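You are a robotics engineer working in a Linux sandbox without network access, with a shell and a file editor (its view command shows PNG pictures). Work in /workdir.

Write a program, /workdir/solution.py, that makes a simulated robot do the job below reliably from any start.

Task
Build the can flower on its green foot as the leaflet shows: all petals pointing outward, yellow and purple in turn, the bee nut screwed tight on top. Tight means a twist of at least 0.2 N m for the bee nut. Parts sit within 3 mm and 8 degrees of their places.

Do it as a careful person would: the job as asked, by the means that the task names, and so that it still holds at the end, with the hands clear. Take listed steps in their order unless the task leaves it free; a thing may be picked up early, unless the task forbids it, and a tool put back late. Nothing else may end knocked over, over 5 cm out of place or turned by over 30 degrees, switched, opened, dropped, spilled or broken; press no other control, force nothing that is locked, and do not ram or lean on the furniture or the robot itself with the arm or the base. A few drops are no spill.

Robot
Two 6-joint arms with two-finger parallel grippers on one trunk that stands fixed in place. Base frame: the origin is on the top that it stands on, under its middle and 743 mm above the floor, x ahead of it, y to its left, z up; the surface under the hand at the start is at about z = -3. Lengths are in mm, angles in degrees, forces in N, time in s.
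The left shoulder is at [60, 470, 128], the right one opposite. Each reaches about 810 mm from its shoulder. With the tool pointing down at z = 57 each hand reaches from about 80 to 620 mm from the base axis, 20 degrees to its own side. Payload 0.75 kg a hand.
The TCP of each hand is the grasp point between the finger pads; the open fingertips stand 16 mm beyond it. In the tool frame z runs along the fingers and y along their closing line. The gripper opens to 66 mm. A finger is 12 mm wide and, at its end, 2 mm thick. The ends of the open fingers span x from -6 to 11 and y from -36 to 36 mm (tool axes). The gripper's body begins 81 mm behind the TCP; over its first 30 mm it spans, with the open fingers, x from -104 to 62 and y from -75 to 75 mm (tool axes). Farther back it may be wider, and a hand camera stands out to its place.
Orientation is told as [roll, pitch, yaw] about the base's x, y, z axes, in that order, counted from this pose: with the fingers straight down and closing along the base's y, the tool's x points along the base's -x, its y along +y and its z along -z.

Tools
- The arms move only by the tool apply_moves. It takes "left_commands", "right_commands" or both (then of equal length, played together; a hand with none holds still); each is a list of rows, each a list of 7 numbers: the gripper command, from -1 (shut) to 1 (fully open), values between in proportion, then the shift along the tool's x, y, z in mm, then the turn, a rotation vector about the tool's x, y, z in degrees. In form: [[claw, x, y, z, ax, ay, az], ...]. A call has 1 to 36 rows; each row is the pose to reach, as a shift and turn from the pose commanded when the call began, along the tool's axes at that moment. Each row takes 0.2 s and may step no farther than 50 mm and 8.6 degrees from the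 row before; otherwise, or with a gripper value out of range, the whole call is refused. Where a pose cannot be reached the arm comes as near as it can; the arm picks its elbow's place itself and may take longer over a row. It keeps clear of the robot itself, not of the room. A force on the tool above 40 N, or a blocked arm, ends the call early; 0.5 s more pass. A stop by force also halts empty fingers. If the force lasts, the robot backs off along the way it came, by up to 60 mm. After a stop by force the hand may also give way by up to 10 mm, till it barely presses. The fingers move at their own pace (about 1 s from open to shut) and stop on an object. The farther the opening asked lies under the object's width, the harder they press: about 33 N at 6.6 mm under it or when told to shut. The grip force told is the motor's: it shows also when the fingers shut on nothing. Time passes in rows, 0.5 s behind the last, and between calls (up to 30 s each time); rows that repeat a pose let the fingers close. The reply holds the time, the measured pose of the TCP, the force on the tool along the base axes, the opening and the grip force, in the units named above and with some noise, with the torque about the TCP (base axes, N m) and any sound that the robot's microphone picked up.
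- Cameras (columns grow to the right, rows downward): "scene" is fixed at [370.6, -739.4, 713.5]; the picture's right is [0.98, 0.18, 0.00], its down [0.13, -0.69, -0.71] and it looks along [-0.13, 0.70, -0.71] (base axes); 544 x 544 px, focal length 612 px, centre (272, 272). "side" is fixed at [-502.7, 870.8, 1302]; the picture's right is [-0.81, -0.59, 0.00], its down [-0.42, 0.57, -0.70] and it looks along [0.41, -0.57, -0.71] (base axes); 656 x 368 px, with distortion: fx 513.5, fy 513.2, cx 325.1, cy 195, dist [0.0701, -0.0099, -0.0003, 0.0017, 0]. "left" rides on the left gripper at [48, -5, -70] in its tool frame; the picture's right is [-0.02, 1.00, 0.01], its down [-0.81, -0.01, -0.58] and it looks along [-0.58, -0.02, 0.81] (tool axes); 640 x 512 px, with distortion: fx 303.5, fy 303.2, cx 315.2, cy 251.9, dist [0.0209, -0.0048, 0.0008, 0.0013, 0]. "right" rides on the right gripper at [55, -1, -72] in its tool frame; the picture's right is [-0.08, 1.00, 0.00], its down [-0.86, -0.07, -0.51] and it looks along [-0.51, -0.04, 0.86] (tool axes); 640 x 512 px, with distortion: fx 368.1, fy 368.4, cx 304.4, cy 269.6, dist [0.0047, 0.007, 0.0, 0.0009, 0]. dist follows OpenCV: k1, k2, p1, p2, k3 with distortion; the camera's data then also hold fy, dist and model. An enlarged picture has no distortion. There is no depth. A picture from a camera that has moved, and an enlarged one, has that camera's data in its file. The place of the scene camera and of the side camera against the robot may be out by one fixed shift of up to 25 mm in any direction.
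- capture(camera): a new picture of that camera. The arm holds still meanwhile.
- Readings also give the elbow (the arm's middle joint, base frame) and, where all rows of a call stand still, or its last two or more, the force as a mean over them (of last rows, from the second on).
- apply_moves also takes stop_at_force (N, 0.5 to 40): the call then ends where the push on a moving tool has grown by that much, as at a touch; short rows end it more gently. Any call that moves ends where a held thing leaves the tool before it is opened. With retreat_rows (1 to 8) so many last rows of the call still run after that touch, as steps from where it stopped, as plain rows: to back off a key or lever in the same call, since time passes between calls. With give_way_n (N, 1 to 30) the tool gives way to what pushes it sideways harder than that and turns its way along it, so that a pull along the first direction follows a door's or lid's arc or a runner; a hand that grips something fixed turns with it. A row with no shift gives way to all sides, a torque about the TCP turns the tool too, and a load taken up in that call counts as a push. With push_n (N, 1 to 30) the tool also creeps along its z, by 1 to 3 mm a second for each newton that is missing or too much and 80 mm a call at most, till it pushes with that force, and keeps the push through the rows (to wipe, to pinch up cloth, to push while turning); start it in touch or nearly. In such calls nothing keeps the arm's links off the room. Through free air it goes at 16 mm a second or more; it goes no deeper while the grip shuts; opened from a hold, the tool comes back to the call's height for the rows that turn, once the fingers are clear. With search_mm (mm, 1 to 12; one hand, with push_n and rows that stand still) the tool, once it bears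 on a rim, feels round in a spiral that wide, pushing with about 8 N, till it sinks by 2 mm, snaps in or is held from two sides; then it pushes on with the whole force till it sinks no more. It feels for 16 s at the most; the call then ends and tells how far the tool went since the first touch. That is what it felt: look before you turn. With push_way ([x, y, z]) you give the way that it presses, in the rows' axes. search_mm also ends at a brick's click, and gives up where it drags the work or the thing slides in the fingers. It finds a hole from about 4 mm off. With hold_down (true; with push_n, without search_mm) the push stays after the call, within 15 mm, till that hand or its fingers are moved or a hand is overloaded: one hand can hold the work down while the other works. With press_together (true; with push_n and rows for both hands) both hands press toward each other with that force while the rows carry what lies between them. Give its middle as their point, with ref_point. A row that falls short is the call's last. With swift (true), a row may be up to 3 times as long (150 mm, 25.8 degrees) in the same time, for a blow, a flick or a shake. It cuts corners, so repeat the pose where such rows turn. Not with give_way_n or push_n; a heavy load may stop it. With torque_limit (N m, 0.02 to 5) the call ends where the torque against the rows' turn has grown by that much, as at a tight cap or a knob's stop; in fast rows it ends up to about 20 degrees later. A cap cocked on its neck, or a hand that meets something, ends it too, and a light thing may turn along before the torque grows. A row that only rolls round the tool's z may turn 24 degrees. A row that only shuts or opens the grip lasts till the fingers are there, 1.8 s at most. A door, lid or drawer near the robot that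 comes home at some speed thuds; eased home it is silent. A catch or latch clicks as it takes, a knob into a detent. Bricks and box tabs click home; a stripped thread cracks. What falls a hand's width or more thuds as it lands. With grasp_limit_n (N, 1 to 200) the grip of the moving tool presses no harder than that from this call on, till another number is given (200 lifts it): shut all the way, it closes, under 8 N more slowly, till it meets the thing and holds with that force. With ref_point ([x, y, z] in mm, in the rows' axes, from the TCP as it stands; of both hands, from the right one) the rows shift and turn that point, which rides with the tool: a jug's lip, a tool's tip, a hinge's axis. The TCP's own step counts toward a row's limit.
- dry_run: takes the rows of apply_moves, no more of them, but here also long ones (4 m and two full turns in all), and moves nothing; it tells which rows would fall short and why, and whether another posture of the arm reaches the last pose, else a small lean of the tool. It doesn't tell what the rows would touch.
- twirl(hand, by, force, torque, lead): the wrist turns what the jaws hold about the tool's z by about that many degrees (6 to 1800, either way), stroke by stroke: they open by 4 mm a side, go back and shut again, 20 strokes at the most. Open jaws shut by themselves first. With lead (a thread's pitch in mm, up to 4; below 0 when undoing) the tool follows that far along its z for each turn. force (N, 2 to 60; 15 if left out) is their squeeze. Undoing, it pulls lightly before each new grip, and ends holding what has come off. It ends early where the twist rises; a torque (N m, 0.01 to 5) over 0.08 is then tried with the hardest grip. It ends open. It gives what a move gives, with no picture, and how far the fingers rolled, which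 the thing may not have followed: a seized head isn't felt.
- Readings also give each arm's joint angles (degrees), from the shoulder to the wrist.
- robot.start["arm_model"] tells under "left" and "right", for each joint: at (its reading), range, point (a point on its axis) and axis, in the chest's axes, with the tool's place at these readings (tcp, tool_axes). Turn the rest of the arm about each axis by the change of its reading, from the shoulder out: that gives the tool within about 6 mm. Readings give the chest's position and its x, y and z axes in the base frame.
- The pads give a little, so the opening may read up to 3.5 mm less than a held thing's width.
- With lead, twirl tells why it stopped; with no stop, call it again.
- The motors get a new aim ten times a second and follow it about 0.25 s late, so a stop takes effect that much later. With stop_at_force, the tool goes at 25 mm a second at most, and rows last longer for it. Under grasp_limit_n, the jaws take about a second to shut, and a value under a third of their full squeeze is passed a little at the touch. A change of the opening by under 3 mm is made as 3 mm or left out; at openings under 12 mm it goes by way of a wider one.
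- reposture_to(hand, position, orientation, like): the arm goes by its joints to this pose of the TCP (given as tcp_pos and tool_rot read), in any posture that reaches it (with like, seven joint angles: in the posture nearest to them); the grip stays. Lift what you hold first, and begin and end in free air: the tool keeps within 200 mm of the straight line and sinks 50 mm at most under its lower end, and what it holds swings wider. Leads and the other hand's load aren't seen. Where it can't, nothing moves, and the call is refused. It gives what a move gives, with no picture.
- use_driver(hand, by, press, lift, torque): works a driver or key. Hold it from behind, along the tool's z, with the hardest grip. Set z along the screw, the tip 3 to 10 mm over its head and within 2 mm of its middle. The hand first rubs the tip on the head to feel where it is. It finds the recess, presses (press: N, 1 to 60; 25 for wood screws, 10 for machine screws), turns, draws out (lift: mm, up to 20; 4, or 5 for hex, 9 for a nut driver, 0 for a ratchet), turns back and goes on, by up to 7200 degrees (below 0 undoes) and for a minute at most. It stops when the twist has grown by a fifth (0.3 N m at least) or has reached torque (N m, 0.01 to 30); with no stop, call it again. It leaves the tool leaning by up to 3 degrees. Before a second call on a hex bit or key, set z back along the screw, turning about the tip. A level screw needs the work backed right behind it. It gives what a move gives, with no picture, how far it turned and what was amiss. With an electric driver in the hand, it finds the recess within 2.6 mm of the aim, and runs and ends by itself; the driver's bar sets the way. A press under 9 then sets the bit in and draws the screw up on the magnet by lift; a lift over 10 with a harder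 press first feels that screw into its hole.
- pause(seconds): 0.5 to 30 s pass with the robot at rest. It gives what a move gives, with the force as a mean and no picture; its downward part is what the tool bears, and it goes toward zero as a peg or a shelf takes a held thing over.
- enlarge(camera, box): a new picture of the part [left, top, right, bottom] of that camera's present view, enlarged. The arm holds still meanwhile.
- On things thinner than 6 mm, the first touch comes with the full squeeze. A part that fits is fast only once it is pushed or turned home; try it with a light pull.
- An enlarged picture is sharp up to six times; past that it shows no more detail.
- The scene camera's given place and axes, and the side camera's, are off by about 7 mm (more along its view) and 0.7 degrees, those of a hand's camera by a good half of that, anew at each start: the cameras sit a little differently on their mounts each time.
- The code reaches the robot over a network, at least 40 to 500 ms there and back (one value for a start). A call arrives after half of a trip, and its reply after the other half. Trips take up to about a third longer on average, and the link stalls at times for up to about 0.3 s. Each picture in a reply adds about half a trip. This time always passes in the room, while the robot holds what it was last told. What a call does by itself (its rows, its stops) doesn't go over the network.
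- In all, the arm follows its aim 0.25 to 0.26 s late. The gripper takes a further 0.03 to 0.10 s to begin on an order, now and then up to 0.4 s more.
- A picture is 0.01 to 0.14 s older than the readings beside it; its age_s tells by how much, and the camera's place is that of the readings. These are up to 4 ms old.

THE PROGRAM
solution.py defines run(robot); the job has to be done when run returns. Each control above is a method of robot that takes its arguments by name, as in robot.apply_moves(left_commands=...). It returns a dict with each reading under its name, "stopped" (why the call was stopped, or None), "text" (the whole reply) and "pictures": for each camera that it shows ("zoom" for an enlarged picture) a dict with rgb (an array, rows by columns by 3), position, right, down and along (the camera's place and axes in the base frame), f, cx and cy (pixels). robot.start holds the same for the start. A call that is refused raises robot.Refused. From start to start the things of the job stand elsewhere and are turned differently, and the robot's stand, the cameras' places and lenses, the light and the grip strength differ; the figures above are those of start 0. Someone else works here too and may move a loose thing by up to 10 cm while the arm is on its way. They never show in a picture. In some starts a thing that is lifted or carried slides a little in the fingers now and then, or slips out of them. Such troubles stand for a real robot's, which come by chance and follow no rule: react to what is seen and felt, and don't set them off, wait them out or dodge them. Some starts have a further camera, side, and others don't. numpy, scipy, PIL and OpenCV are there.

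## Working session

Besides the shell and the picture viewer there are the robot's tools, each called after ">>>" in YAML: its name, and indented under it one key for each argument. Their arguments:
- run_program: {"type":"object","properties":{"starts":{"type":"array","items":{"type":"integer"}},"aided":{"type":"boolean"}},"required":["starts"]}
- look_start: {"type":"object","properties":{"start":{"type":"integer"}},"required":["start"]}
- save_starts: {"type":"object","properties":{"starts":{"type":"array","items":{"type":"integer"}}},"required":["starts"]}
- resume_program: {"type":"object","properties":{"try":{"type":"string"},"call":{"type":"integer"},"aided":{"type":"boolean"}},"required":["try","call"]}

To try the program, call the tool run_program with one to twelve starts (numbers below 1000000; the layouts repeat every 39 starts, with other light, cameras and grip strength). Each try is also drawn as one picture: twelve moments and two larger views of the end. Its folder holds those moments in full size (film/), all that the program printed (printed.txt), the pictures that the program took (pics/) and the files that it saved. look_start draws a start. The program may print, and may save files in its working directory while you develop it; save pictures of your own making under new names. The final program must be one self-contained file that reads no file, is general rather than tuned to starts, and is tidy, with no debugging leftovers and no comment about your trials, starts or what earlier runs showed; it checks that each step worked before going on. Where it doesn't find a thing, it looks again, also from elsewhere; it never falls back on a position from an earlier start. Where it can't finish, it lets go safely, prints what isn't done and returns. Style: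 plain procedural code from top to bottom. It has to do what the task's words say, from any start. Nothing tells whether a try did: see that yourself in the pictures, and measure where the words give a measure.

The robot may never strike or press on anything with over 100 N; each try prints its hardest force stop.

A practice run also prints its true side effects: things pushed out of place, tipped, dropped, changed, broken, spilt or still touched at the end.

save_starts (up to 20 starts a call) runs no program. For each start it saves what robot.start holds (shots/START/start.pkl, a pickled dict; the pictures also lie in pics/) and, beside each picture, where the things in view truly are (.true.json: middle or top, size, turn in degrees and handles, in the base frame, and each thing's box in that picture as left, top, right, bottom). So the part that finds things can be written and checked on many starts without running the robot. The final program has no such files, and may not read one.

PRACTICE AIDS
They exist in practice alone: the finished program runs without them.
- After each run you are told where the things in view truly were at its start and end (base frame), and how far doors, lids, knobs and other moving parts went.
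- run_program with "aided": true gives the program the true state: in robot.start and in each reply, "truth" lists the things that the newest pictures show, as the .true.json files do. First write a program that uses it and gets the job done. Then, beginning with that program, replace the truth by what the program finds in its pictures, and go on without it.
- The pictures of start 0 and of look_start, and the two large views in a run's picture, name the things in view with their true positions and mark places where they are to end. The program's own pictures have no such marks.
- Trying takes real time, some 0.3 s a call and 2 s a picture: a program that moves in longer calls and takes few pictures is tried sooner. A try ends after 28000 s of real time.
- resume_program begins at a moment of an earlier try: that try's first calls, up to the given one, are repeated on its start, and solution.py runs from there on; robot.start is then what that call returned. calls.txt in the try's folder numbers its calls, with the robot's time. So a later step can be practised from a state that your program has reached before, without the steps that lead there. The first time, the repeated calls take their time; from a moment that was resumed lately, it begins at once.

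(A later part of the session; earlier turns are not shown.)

```bash
cd /workdir && wc -l src/*.py && ls dev && ls | head -50
```

```text
   107 src/00_head.py
   264 src/10_arm.py
   151 src/20_shapes.py
   124 src/30_space.py
   152 src/40_pictures.py
   228 src/50_fitting.py
    63 src/55_map.py
   268 src/60_survey.py
   229 src/65_looking.py
   283 src/70_planning.py
   266 src/80_handling.py
   171 src/85_nut.py
   171 src/90_job.py
  2477 total
__pycache__
a1.py
a2.py
a3.py
a4.py
a5.py
b1.py
b2.py
b3.py
b4.py
b5.py
b6.py
b7.py
b8.py
b9.py
build.sh
c1.py
c2.py
c3.py
cal1.pkl
d1.py
d10.py
d2.py
d3.py
d4.py
d5.py
d6.py
d7.py
d8.py
d9.py
disc7.pkl
e1.py
e10.py
e11.py
e12.py
e13.py
e14.py
e15.py
e2.py
e3.py
e4.py
e5.py
e6.py
e7.py
e8.py
e9.py
ed.py
f1.py
f2.py
f3.py
f4.py
f5.py
f6.py
fit0.py
full.py
g1.py
g2.py
g3.py
g4.py
g5.py
h1.py
h2.py
h3.py
hooks.py
i1.py
i2.py
i3.py
i4.py
i5.py
i6.py
i7.py
i8.py
i9.py
j1.py
lg.sh
lib0.py
mont.py
obs11.pkl
off.py
picks.py
rect.py
sb.sh
scales.npy
smoke.py
truth.py
undef.py
use.sh
v.py
__pycache__
dev
main.py
old
pics
runs
shots
solution.py
src
start0
view
```

```bash
cd /workdir && cat src/00_head.py src/10_arm.py src/20_shapes.py
```

```text
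"""Builds the can flower with two arms and their hand cameras.

Lengths are in mm and angles in degrees. Poses are 4 x 4 matrices, in the base frame unless told otherwise.
"""
import itertools

import cv2
import numpy as np
from numpy.linalg import inv, norm
from scipy.optimize import linear_sum_assignment
from scipy.spatial import ConvexHull, cKDTree
from scipy.spatial.transform import Rotation

HANDS = ("left", "right")
UP = np.array([0.0, 0.0, 1.0])

LINK = {}    # the robot and its latest readings
ARMS = {}    # for each hand: its command, friction and calibration
WORLD = {}   # what has been seen on the table
SHAPES = {}  # the models of the parts, at their present size


class Setback(Exception):
    """A step did not work; it may be tried again."""


def attempt(step, *arguments):
    """Takes a step, and tells of a setback in it. Pictures that make no sense count as one."""
    try:
        step(*arguments)
    except (Setback, ValueError, IndexError, cv2.error) as setback:
        print(f"Setback: {setback}.")


# ---------------------------------------------------------------- geometry

def rot(vector):
    return Rotation.from_rotvec(np.radians(vector)).as_matrix()


def rot_vector(matrix):
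    return np.degrees(Rotation.from_matrix(matrix).as_rotvec())


def frame(matrix=None, place=(0, 0, 0)):
    pose = np.eye(4)
    if matrix is not None:
        pose[:3, :3] = matrix
    pose[:3, 3] = place
    return pose


def shift(x=0.0, y=0.0, z=0.0):
    return frame(None, (x, y, z))


def turn(axis, angle):
    """A turn about "x", "y" or "z"."""
    i, j = {"x": (1, 2), "y": (2, 0), "z": (0, 1)}[axis]
    pose = np.eye(4)
    pose[i, i] = pose[j, j] = np.cos(np.radians(angle))
    pose[j, i] = np.sin(np.radians(angle))
    pose[i, j] = -pose[j, i]
    return pose


def nudge(six):
    return frame(rot(six[3:6]), six[:3])


def six_of(pose):
    return np.r_[pose[:3, 3], rot_vector(pose[:3, :3])]


def moved(pose, points):
    return np.asarray(points) @ pose[:3, :3].T + pose[:3, 3]


def unit(vector):
    return vector / (norm(vector, axis=-1, keepdims=True) + 1e-12)


def wrap(angle, period=360.0):
    return (angle + period / 2) % period - period / 2


def bearing(vector):
    return np.degrees(np.arctan2(vector[1], vector[0]))


def angle_between(a, b):
    return np.degrees(np.arctan2(norm(np.cross(a, b)), np.dot(a, b)))


def aligned(pose, axis):
    """The pose turned the shortest way about its origin till its z runs along the axis."""
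    swing = unit(np.cross(pose[:3, 2], axis)) * angle_between(pose[:3, 2], axis)
    return frame(rot(swing) @ pose[:3, :3], pose[:3, 3])


def straight(start, end, step=12.0, swing=6.0):
    """Poses along the straight way from start (left out) to end."""
    way, twist = end[:3, 3] - start[:3, 3], rot_vector(start[:3, :3].T @ end[:3, :3])
    count = max(1, int(np.ceil(max(norm(way) / step, norm(twist) / swing))))
    return [frame(start[:3, :3] @ rot(twist * t), start[:3, 3] + way * t) for t in np.arange(1, count + 1) / count]


# ---------------------------------------------------------------- the arms

JOINTS = [0, 1, 3, 4, 5, 6]
UPPER_ARM, FOREARM, HAND_LENGTH = np.array([59.55, 0.0, 300.0]), 300.0, 199.75
LOWEST = np.array([-165.0, -95.0, 26.0, -165.0, 14.0, -170.0])
HIGHEST = np.array([165.0, 66.0, 170.0, 165.0, 121.0, 170.0])
FULL_GAP = 66.0

# The joints stick and slip. For each: its shortest step, and the scatter of its stops.
LEAST_STEP = np.array([0.20, 0.25, 0.40, 0.30, 0.30, 0.30])
SCATTER = np.array([0.07, 0.10, 0.16, 0.11, 0.12, 0.13])
# By how much the joints' sag and friction differ from posture to posture.
WANDER = np.array([0.05, 0.15, 0.15, 0.10, 0.10, 0.10, 0.03, 0.10, 0.08, 0.05, 0.05, 0.05])
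STIFFNESS = np.array([0.65, 3.9, 3.4, 1.15, 0.55, 0.15])  # N m for each degree
SHOULDER = np.eye(6)[1]


def set_up_arms(robot):
    LINK.update(robot=robot, last=robot.start)
    for hand in HANDS:
        model = robot.start["arm_model"][hand]
        side = np.sign(model["axis"][0][2])
        ARMS[hand] = dict(
            shoulder=np.add(model["point"][1], np.round(robot.start["chest position"])),
            signs=np.array([side, 1, 1, side, 1, side]), offsets=np.zeros(6), gap=FULL_GAP, load=None,
            friction=np.zeros(12), shake=0.0, casts=[], finger_score=0.0)
        forget_command(hand)
        mount = inv(read_pose(hand)) @ camera_frame(robot.start["pictures"][hand])
        ARMS[hand].update(told_mount=mount, sighted_mount=mount, mount=mount, lens=lens_of(robot.start["pictures"][hand]))


def forget_command(hand):
    """Takes the commanded pose, which the robot does not tell, to lie somewhere near the one that is read."""
    ARMS[hand].update(command=read_pose(hand), doubt=np.diag(np.r_[5, 5, 7, 0.6, 0.6, 0.4, WANDER] ** 2))


def read_pose(hand):
    turned = Rotation.from_euler("xyz", LINK["last"][hand + "_tool_rot"], degrees=True).as_matrix()
    return frame(turned, LINK["last"][hand + "_tcp_pos"]) @ turn("y", 180)


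def camera_frame(picture):
    axes = np.array([picture["right"], picture["down"], picture["along"]]).T
    return frame(Rotation.from_matrix(axes).as_matrix(), picture["position"])


def lens_of(picture):
    return dict(focal=picture["f"], centre=np.array([picture["cx"], picture["cy"]]) - 0.5,
                size=np.array(np.shape(picture["rgb"])[1::-1]))


def other(hand):
    return HANDS[1 - HANDS.index(hand)]


def forward(hand, joints):
    q = joints * ARMS[hand]["signs"]
    elbow = shift(*ARMS[hand]["shoulder"]) @ turn("z", q[0]) @ turn("y", q[1]) @ shift(*UPPER_ARM)
    wrist = elbow @ turn("y", q[2]) @ shift(z=FOREARM) @ turn("z", q[3]) @ turn("y", q[4])
    return wrist @ turn("z", q[5]) @ shift(z=HAND_LENGTH)


def inverse(hand, poses):
    """The joint angles, elbow up, for one pose or for a stack of them."""
    poses = np.asarray(poses)
    x, y, z = np.moveaxis(poses[..., :3, 3] - HAND_LENGTH * poses[..., :3, 2] - ARMS[hand]["shoulder"], -1, 0)
    upper, crook = norm(UPPER_ARM), np.arctan2(UPPER_ARM[0], UPPER_ARM[2])
    bend = np.arccos(np.clip((x * x + y * y + z * z - upper ** 2 - FOREARM ** 2) / (2 * upper * FOREARM), -1, 1))
    waist = np.arctan2(y, x)
    lean = np.arctan2(np.hypot(x, y), z) - np.arctan2(FOREARM * np.sin(bend), upper + FOREARM * np.cos(bend))
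    forearm = Rotation.from_euler("ZY", np.stack([waist, lean + bend], -1)).as_matrix()
    rest = np.swapaxes(forearm, -1, -2) @ poses[..., :3, :3]
    joints = [waist, lean - crook, bend + crook, np.arctan2(rest[..., 1, 2], rest[..., 0, 2]),
              np.arccos(np.clip(rest[..., 2, 2], -1, 1)), np.arctan2(rest[..., 2, 1], -rest[..., 2, 0])]
    return np.degrees(np.stack(joints, -1)) * ARMS[hand]["signs"]


def joints_for(hand, poses):
    """The joint readings at which the tool truly has these poses."""
    return wrap(inverse(hand, poses) - ARMS[hand]["offsets"])


def pose_at(hand, joints):
    return forward(hand, joints + ARMS[hand]["offsets"])


def joint_room(joints):
    return np.minimum(joints - LOWEST, HIGHEST - joints).min(-1)


def jacobian(hand, joints):
    back = inv(forward(hand, joints))
    return np.stack([six_of(back @ forward(hand, joints + step)) * 100 for step in np.eye(6) / 100], 1)


def read_joints(hand):
    """The joint readings, made finer by the reading of the tool's pose."""
    joints = np.array(LINK["last"][hand + "_joint angles"])[JOINTS]
    slope = jacobian(hand, joints)
    rest = six_of(inv(forward(hand, joints)) @ read_pose(hand))
    return joints + np.linalg.solve(slope.T @ slope + np.eye(6), slope.T @ rest)


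def tool_pose(hand):
    return pose_at(hand, read_joints(hand))


def finger_gap(hand):
    return LINK["last"][hand + "_finger_gap"]


def coming_gap(hand):
    """The opening that the fingers have, or take with the next move."""
    return finger_gap(hand) if ARMS[hand]["load"] else ARMS[hand]["gap"]


def call(name, **arguments):
    try:
        reply = getattr(LINK["robot"], name)(**arguments)
    except LINK["robot"].Refused as refusal:
        raise Setback(f"{name} was refused: {refusal}") from None
    if "left_tcp_pos" in reply:
        LINK["last"] = reply
    return reply


def send(hand, poses, last_gap=None, **options):
    """Plays commanded poses as rows, and keeps track of where the command stands."""
    arm = ARMS[hand]
    gaps = [arm["gap"]] * (len(poses) - 1) + [arm["gap"] if last_gap is None else last_gap]
    for first in range(0, len(poses), 36):
        batch, back = list(zip(poses, gaps))[first:first + 36], inv(arm["command"])
        rows = [np.r_[2 * gap / FULL_GAP - 1, six_of(back @ pose)].tolist() for pose, gap in batch]
        reply = call("apply_moves", **{hand + "_commands": rows}, **options)
        arm["command"], arm["gap"] = batch[-1]
        if reply["stopped"] or "out of reach" in reply["text"]:
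            forget_command(hand)
            raise Setback(reply["stopped"] or "the arm fell short")


def order_for(hand, joints, way):
    """What to command for the joints to stop at these readings, each sliding the given way or left slack."""
    lean, crook, twist, bend = np.radians(joints[1:5])
    load = 0.15 * np.cos(lean) + 0.75 * np.sin(lean) + np.sin(lean + crook) * (0.45 + 0.15 * np.cos(bend)) \
        + 0.15 * np.cos(lean + crook) * np.sin(bend) * np.cos(twist)
    sag, drag = ARMS[hand]["friction"].reshape(2, 6) + [[0, 1.17 * load, 0.45, 0, 0, 0],
                                                        [0.1, 0.2 + 0.67 * abs(load), 0.4, 0.18, 0.2, 0.16]]
    return joints - sag + drag * way


def follow(hand, path, rest=1, free=True, **options):
    """Leads the joints along a path. The move is free if it is to touch nothing at its end."""
    arm, start = ARMS[hand], read_joints(hand)
    kept = np.r_[np.ones(6), np.full(12, np.exp(-norm(path[-1] - start) / 150 - 0.01))]
    arm["friction"] = arm["friction"] * kept[6:]
    arm["doubt"] = arm["doubt"] * np.outer(kept, kept) + np.diag(np.r_[np.zeros(6), WANDER] ** 2 * (1 - kept ** 2))
    reach, swing = (140.0, 24.0) if options.get("swift") else (48.0, 8.3)
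    stretch, poses, shake = np.zeros(6), [arm["command"]], arm["shake"]
    for joints, step in zip(path, np.diff([start, *path], axis=0)):
        stretch = np.where(step * stretch < 0, 0, stretch) + step
        pose = forward(hand, order_for(hand, joints, np.clip(stretch / 0.1, -1, 1)))
        shake = 0.6 * shake + 0.025 * norm((pose - poses[-1])[:3, 3])
        poses += straight(poses[-1], pose, reach, swing)
    arm["shake"] = shake
    send(hand, poses[1:] + poses[-1:] * rest, **options)
    if free and rest:
        slide = read_joints(hand) - path[-1] + stretch
        learn_friction(hand, np.where(np.abs(stretch) >= LEAST_STEP, np.sign(stretch), np.sign(slide) * (np.abs(slide) > 0.2)))


def learn_friction(hand, way):
    """Learns from where the sliding joints stopped how the command truly stands, and how they sag and drag."""
    arm, joints = ARMS[hand], read_joints(hand)
    orders = inverse(hand, [nudge(step) @ arm["command"] for step in np.eye(7, 6) / 100])
    slopes = np.c_[100 * wrap(orders[:6] - orders[6]).T, np.eye(6), -np.diag(way)] * np.abs(way)[:, None]
    miss = wrap(order_for(hand, joints, way) - orders[6]) * np.abs(way)
    shaking = np.diag(np.r_[np.full(3, 0.7 + arm["shake"]), np.zeros(15)] ** 2)
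    expected = slopes @ (arm["doubt"] + shaking) @ slopes.T + np.diag(SCATTER ** 2)
    gain = arm["doubt"] @ slopes.T @ inv(expected)
    change = gain @ miss / max(1.0, np.sqrt(miss @ inv(expected) @ miss) / 6)
    arm.update(command=nudge(change[:6]) @ arm["command"], friction=arm["friction"] + change[6:],
               doubt=arm["doubt"] - gain @ expected @ gain.T)


def glide(hand, goal, step=12.0, rest=1, free=True):
    """Moves the tool in a straight line."""
    path = joints_for(hand, straight(tool_pose(hand), goal, step))
    if joint_room(path).min() < -3 or np.abs(np.diff([read_joints(hand), *path], axis=0)).max() > 45:
        raise Setback("the way is out of reach")
    follow(hand, path, rest, free)


def step_joints(hand, change, free=True):
    """Moves some joints and leaves the others stuck. Too short a step takes a run-up."""
    start = read_joints(hand)
    run_up = start - 1.3 * LEAST_STEP * np.sign(change) * (np.abs(change) < LEAST_STEP)
    count = int(np.clip(np.abs(start + change - run_up).max() / 0.45, 1, 5))
    path = [run_up] * (2 if np.any(run_up != start) else 0)
    follow(hand, path + list(np.linspace(run_up, start + change, count + 1)[1:]), free=free)


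def sinking_way(hand, joints, point):
    """How a point that rides with the tool moves for one degree of the shoulder."""
    return moved(pose_at(hand, joints + SHOULDER / 2), point) - moved(pose_at(hand, joints - SHOULDER / 2), point)


def poised(hand, goal, point, rise):
    """The tool pose from which the shoulder alone lowers a point by so much to where the goal puts it."""
    joints = joints_for(hand, goal)
    return pose_at(hand, joints + SHOULDER * rise / sinking_way(hand, joints, point)[2])


def miss_of(hand, goal, point):
    """How far a point that rides with the tool lies from where the goal puts it."""
    return moved(tool_pose(hand), point) - moved(goal, point)


def aiming_errors(hand, joints, goal, point, across):
    """The errors across the shoulder's way, in height and in turn, as shares of what will do."""
    pose, way = pose_at(hand, joints), sinking_way(hand, joints, point)
    miss = moved(pose, point) - moved(goal, point)
    return np.r_[(miss - way * miss[2] / way[2])[:2] / across, miss[2] / 2.2, six_of(inv(goal) @ pose)[3:] / 2.0]


def settle(hand, goal, point, across):
    """Brings a point that rides with the tool to where the goal puts it, by as few joints as will do."""
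    subsets = [np.array(subset) for subset in itertools.product((0, 1), repeat=6) if any(subset)]
    for number in itertools.count():
        joints = read_joints(hand)
        errors = aiming_errors(hand, joints, goal, point, across)
        if max(norm(errors[:2]), abs(errors[2]), norm(errors[3:])) < 1 + 0.2 * max(number - 4, 0):
            return
        if number > 10:
            raise Setback("the arm does not settle")
        slopes = np.stack([aiming_errors(hand, joints + step, goal, point, across) - errors for step in np.eye(6) / 10], 1) * 10
        changes = [-np.linalg.solve(slopes.T @ slopes * np.outer(subset, subset) + 0.01 * np.eye(6), errors @ slopes * subset)
                   for subset in subsets]
        costs = [norm(errors + slopes @ change) ** 2 + norm(slopes * SCATTER * subset) ** 2
                 + 0.25 * np.sum(subset * (np.abs(change) < LEAST_STEP)) for subset, change in zip(subsets, changes)]
        step_joints(hand, changes[np.argmin(costs)] * subsets[np.argmin(costs)])


def dip(hand, goal, point, free=True):
    """Lowers a point that rides with the tool to the goal's height by the shoulder. Tells how far it stays short."""
    rate = sinking_way(hand, read_joints(hand), point)[2]
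    step_joints(hand, SHOULDER * -miss_of(hand, goal, point)[2] / rate, free)
    return miss_of(hand, goal, point)[2]


def set_gap(hand, gap):
    """Moves the fingers, with all joints left slack in the middles of their dead bands."""
    arm = ARMS[hand]
    slack = straight(arm["command"], forward(hand, order_for(hand, read_joints(hand), 0)), 48.0, 8.3)
    send(hand, slack + slack[-1:], last_gap=gap)


def swing_path(hand, start, end):
    """A straight way in joint space, in steps of one row."""
    poses = [forward(hand, start + (end - start) * t) for t in np.linspace(0, 1, 7)]
    steps = np.array([six_of(inv(a) @ b) for a, b in zip(poses, poses[1:])])
    count = int(6 * max(norm(steps[:, :3], axis=1).max() / 45, norm(steps[:, 3:], axis=1).max() / 16)) + 1
    return [start + (end - start) * t for t in np.arange(1, count + 1) / count]


# ---------------------------------------------------------------- the parts' shapes
# A piece is a convex solid with sampled edges. An edge sample holds its point, its direction, the normals of
# the faces on its two sides, and its sharpness: 1 for a ridge, -1 for a hollow, 0 if it shows only in outline.

STACK = ["bead", "leaves", "bead", "large disc", "spacer", "small disc", "dome", "bee"]
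PETAL_OF = {"large disc": "large petal", "small disc": "small petal"}
KIT = {("foot", "green"): 1, ("bead", "green"): 2, ("leaves", "green"): 1, ("large disc", "wood"): 1,
       ("large petal", "purple"): 3, ("large petal", "yellow"): 3, ("spacer", "white"): 1,
       ("small disc", "wood"): 1, ("small petal", "teal"): 6, ("dome", "orange"): 1, ("bee", "brass"): 1}
LARGE_BLADE = [2.2, 3.4, 5.5, 7.7, 10.1, 12.5, 14.75, 16.7, 18.05, 18.7, 18.2, 16.6, 13.4, 8.5, 0]
SMALL_BLADE = [2.2, 3.1, 4.6, 6.3, 8.15, 10.0, 11.7, 13.2, 14.3, 14.7, 14.35, 13.0, 10.55, 6.7, 0]
LEAF_BLADE = [3.0, 4.75, 6.5, 8.15, 9.55, 10.7, 11.5, 11.9, 11.9, 11.45, 10.5, 9.0, 6.95, 4.3, 0]
BLADE_ROOT, BLADE_LENGTH = shift(4, 0, 1.5) @ turn("y", -14), {"large petal": 60, "small petal": 42}


def circle(radius, height, count, start=0.0):
    angles = np.radians(start) + np.arange(count) * 2 * np.pi / count
    return np.c_[radius * np.cos(angles), radius * np.sin(angles), np.full(count, float(height))]


def between(a, b, spacing):
    count = max(1, int(round(norm(np.subtract(b, a)) / spacing)))
    return np.add(a, np.outer((np.arange(count) + 0.5) / count, np.subtract(b, a)))


def edge_samples(points, ways, first, second, sharp):
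    columns = [np.broadcast_to(column, points.shape) for column in (points, ways, first, second)]
    return np.c_[np.hstack(columns), np.full(len(points), float(sharp))]


def turned_piece(profile, sharp=(), painted=True):
    """A round piece, from (radius, height) pairs that run up its outside and then inward."""
    profile = np.array(profile, float)
    normals = unit(np.diff(profile, axis=0)[:, ::-1] * [1, -1])
    edges, skin = [], []
    for i in range(1, len(profile) - 1):
        count = int(np.clip(5 * profile[i, 0], 20, 110))
        hollow = np.linalg.det(normals[i - 1:i + 1]) < -0.5
        edges.append(edge_samples(circle(*profile[i], count), circle(1, 0, count, 90), circle(*normals[i - 1], count),
                                  circle(*normals[i], count), -1 if hollow else i in sharp))
    for low, high, normal in zip(profile, profile[1:], normals):
        for radius, height in between(low, high, 3.0):
            count = int(2 * radius) + 3
            skin.append(np.c_[circle(radius, height, count), circle(*normal, count)])
        if high[1] - low[1] > 1.4:
            for spot in between(low, high, max(1.1, norm(high - low) / 45)):
                edges.append(edge_samples(circle(*spot, 48), circle(*unit(high - low), 48), circle(*normal, 48, -3.75),
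                                          circle(*normal, 48, 3.75), False))
    corners = np.vstack([circle(radius, height, 14) for radius, height in profile])
    return dict(edges=np.vstack(edges), skin=np.vstack(skin), corners=corners, painted=painted)


def blade_piece(pose, length, widths):
    side = np.c_[np.linspace(0, length, len(widths)), widths, np.zeros(len(widths))]
    rim = moved(pose, np.vstack([side, side[-2::-1] * [1, -1, 1]]))
    edges = [edge_samples(between(a, b, 1.6), unit(b - a), pose[:3, 2], -pose[:3, 2], True)
             for a, b in zip(rim, rim[1:])]
    face = np.vstack([np.linspace(spot, spot * [1, -1, 1], int(spot[1] / 1.6) + 1) for spot in side])
    skin = np.c_[moved(pose, face), np.tile(pose[:3, 2], (len(face), 1))]
    return dict(edges=np.vstack(edges), skin=skin, corners=np.vstack([rim, rim - 0.3 * pose[:3, 2]]), painted=True)


def tab_piece():
    quarters = np.array([[1, 1, 1], [-1, 1, 1], [-1, -1, 1], [1, -1, 1]])
    top, knee, tip = quarters * [4, 1.5, 0], quarters * [4, 1.5, -7.7], quarters * [2.8, 0.3, -9.7]
    walls, slopes = circle(1, 0, 4, 90), circle(0.86, -0.51, 4, 90)
    edges, skin = [], []
    for i in range(4):
        j = (i + 1) % 4
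        for a, b, first, second in ((top[j], knee[j], walls[i], walls[j]), (knee[j], tip[j], slopes[i], slopes[j]),
                                    (knee[i], knee[j], walls[i], slopes[i]), (tip[i], tip[j], slopes[i], -UP)):
            edges.append(edge_samples(between(a, b, 1.1), unit(b - a), first, second, False))
        skin.append(np.c_[np.vstack([between(top[i], knee[i], 3), tip[i]]), np.tile(walls[i], (4, 1))])
    return dict(edges=np.vstack(edges), skin=np.vstack(skin), corners=np.vstack([top, knee, tip]), painted=False)


def plate_piece(radius):
    piece = turned_piece([(4.5, 0), (radius - 0.6, 0), (radius, 0.55), (radius, 9.4), (radius - 0.6, 10), (10, 10)])
    for angle in range(0, 360, 60):
        slot = moved(turn("z", angle) @ shift(radius - 8, 0, 10),
                     [[-4.23, -1.73, 0], [4.23, -1.73, 0], [4.23, 1.73, 0], [-4.23, 1.73, 0]])
        sides = [edge_samples(between(a, b, 1.2), unit(b - a), UP, UP, True) for a, b in zip(slot, slot[[1, 2, 3, 0]])]
        piece["edges"] = np.vstack([piece["edges"], *sides])
    return piece


def bead_piece(radius, height, foot, crown):
    """A bored piece. Foot and crown give the rounding of an end: its ring's radius and depth, and its height."""
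    profile = [(3.45, 2), (3.45, 1.05), (4.5, 0), (foot[0], foot[1]), (radius, foot[2]), (radius, height - crown[2]),
               (crown[0], height - crown[1]), (4.5, height), (3.45, height - 1.05), (3.45, height - 2)]
    return turned_piece(profile, sharp=(1, 2, 3, 6, 7, 8))


def design():
    """The pieces of each kind of part at full size."""
    knob = turned_piece([(0, 0), (5.55, 0), (5.88, 0.4), (5.88, 9.5), (5.55, 10), (0, 10)], sharp=(4,))
    leaf = shift(6.8, 0, 1.65) @ turn("y", -10.1)
    hub = turned_piece([(10.5, 10), (10, 10), (10, 21), (9, 22), (4.45, 22), (3.45, 20.95), (3.45, 20)], (3, 4, 5))
    figure = turned_piece([(0, 12.5), (10, 14), (11.5, 18), (11.5, 26), (0, 27)], painted=False)
    return {
        "foot": [turned_piece([(49, 0), (49.75, 0.55), (49.75, 10.8), (49.15, 11.9), (11, 18.4), (0, 18.4)]),
                 turned_piece([(3.5, 18.4), (2.92, 18.4), (2.92, 151), (1.9, 152.6), (0, 152.6)], painted=False)],
        "tip": [turned_piece([(2.92, -12), (2.92, -1.6), (1.9, 0), (0, 0)], sharp=(2,))],
        "bead": [bead_piece(9, 22, (8.1, 0.9, 3), (8.1, 0.9, 3))],
        "spacer": [bead_piece(10, 14, (9.4, 0.6, 2), (9.4, 0.6, 2))],
        "dome": [bead_piece(14, 12, (13.2, 0, 0.8), (12, 0.95, 3.4))],
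        "leaves": [dict(bead_piece(7.95, 12, (7.6, 0.3, 0.9), (7.6, 0.3, 0.9)), painted=False),
                   blade_piece(leaf, 54, LEAF_BLADE), blade_piece(turn("z", 180) @ leaf, 54, LEAF_BLADE)],
        "large disc": [plate_piece(42), hub],
        "small disc": [plate_piece(36), hub],
        "large petal": [knob, tab_piece(), blade_piece(BLADE_ROOT, BLADE_LENGTH["large petal"], LARGE_BLADE)],
        "small petal": [knob, tab_piece(), blade_piece(BLADE_ROOT, BLADE_LENGTH["small petal"], SMALL_BLADE)],
        "bee": [turned_piece([(3, 0), (12.3, 0), (12.85, 1), (12.85, 10.9), (12.55, 12), (0, 12)], sharp=(4,)),
                dict(figure, edges=np.zeros((0, 13)))]}


def planes_of(corners):
    return np.unique(ConvexHull(corners).equations.round(4), axis=0)


def build_shapes(scale):
    WORLD["scale"] = scale
    for kind, pieces in design().items():
        corners = [piece["corners"] * scale for piece in pieces]
        hull = np.vstack(corners)
        shape = dict(corners=corners, planes=[planes_of(points) for points in corners], height=hull[:, 2].max(),
                     middle=(hull.min(0) + hull.max(0)) / 2, hull=hull[ConvexHull(hull).vertices])
        shape["radius"] = norm(hull - shape["middle"], axis=1).max()
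        for name in ("edges", "skin"):
            shape[name] = np.vstack([piece[name] for piece in pieces])
            shape[name][:, :3] *= scale
            shape[name + " piece"] = np.repeat(range(len(pieces)), [len(piece[name]) for piece in pieces])
        shape["painted"] = np.array([piece["painted"] for piece in pieces])[shape["skin piece"]]
        shape["period"] = 360 if "petal" in kind else 60 if "disc" in kind else 180 if kind == "leaves" else 0
        shape["rests"] = {name: shift(z=-moved(pose, hull)[:, 2].min()) @ pose for name, pose in leanings(kind).items()}
        SHAPES[kind] = shape


def leanings(kind):
    """The ways in which a part can lie on the table."""
    upright, over = np.eye(4), turn("x", 180)
    if "petal" in kind:
        nod, rise, flop = (22.6, 17.8, 5.1) if kind == "large petal" else (26.2, 16.7, 1.9)
        return {"upright": turn("y", nod), "on its tab": upright, "over": turn("y", -flop) @ over,
                "left side": turn("y", -rise) @ turn("x", -90), "right side": turn("y", -rise) @ turn("x", 90)}
    if "disc" in kind:
        return {"upright": upright, "over": turn("x", 160 if kind == "large disc" else 156)}
    lying = {"bead": ["side"], "spacer": ["side"], "dome": ["side", "over"], "bee": ["side"], "leaves": ["over"]}
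    return {"upright": upright, **{name: over if name == "over" else turn("x", 90) for name in lying.get(kind, [])}}
```

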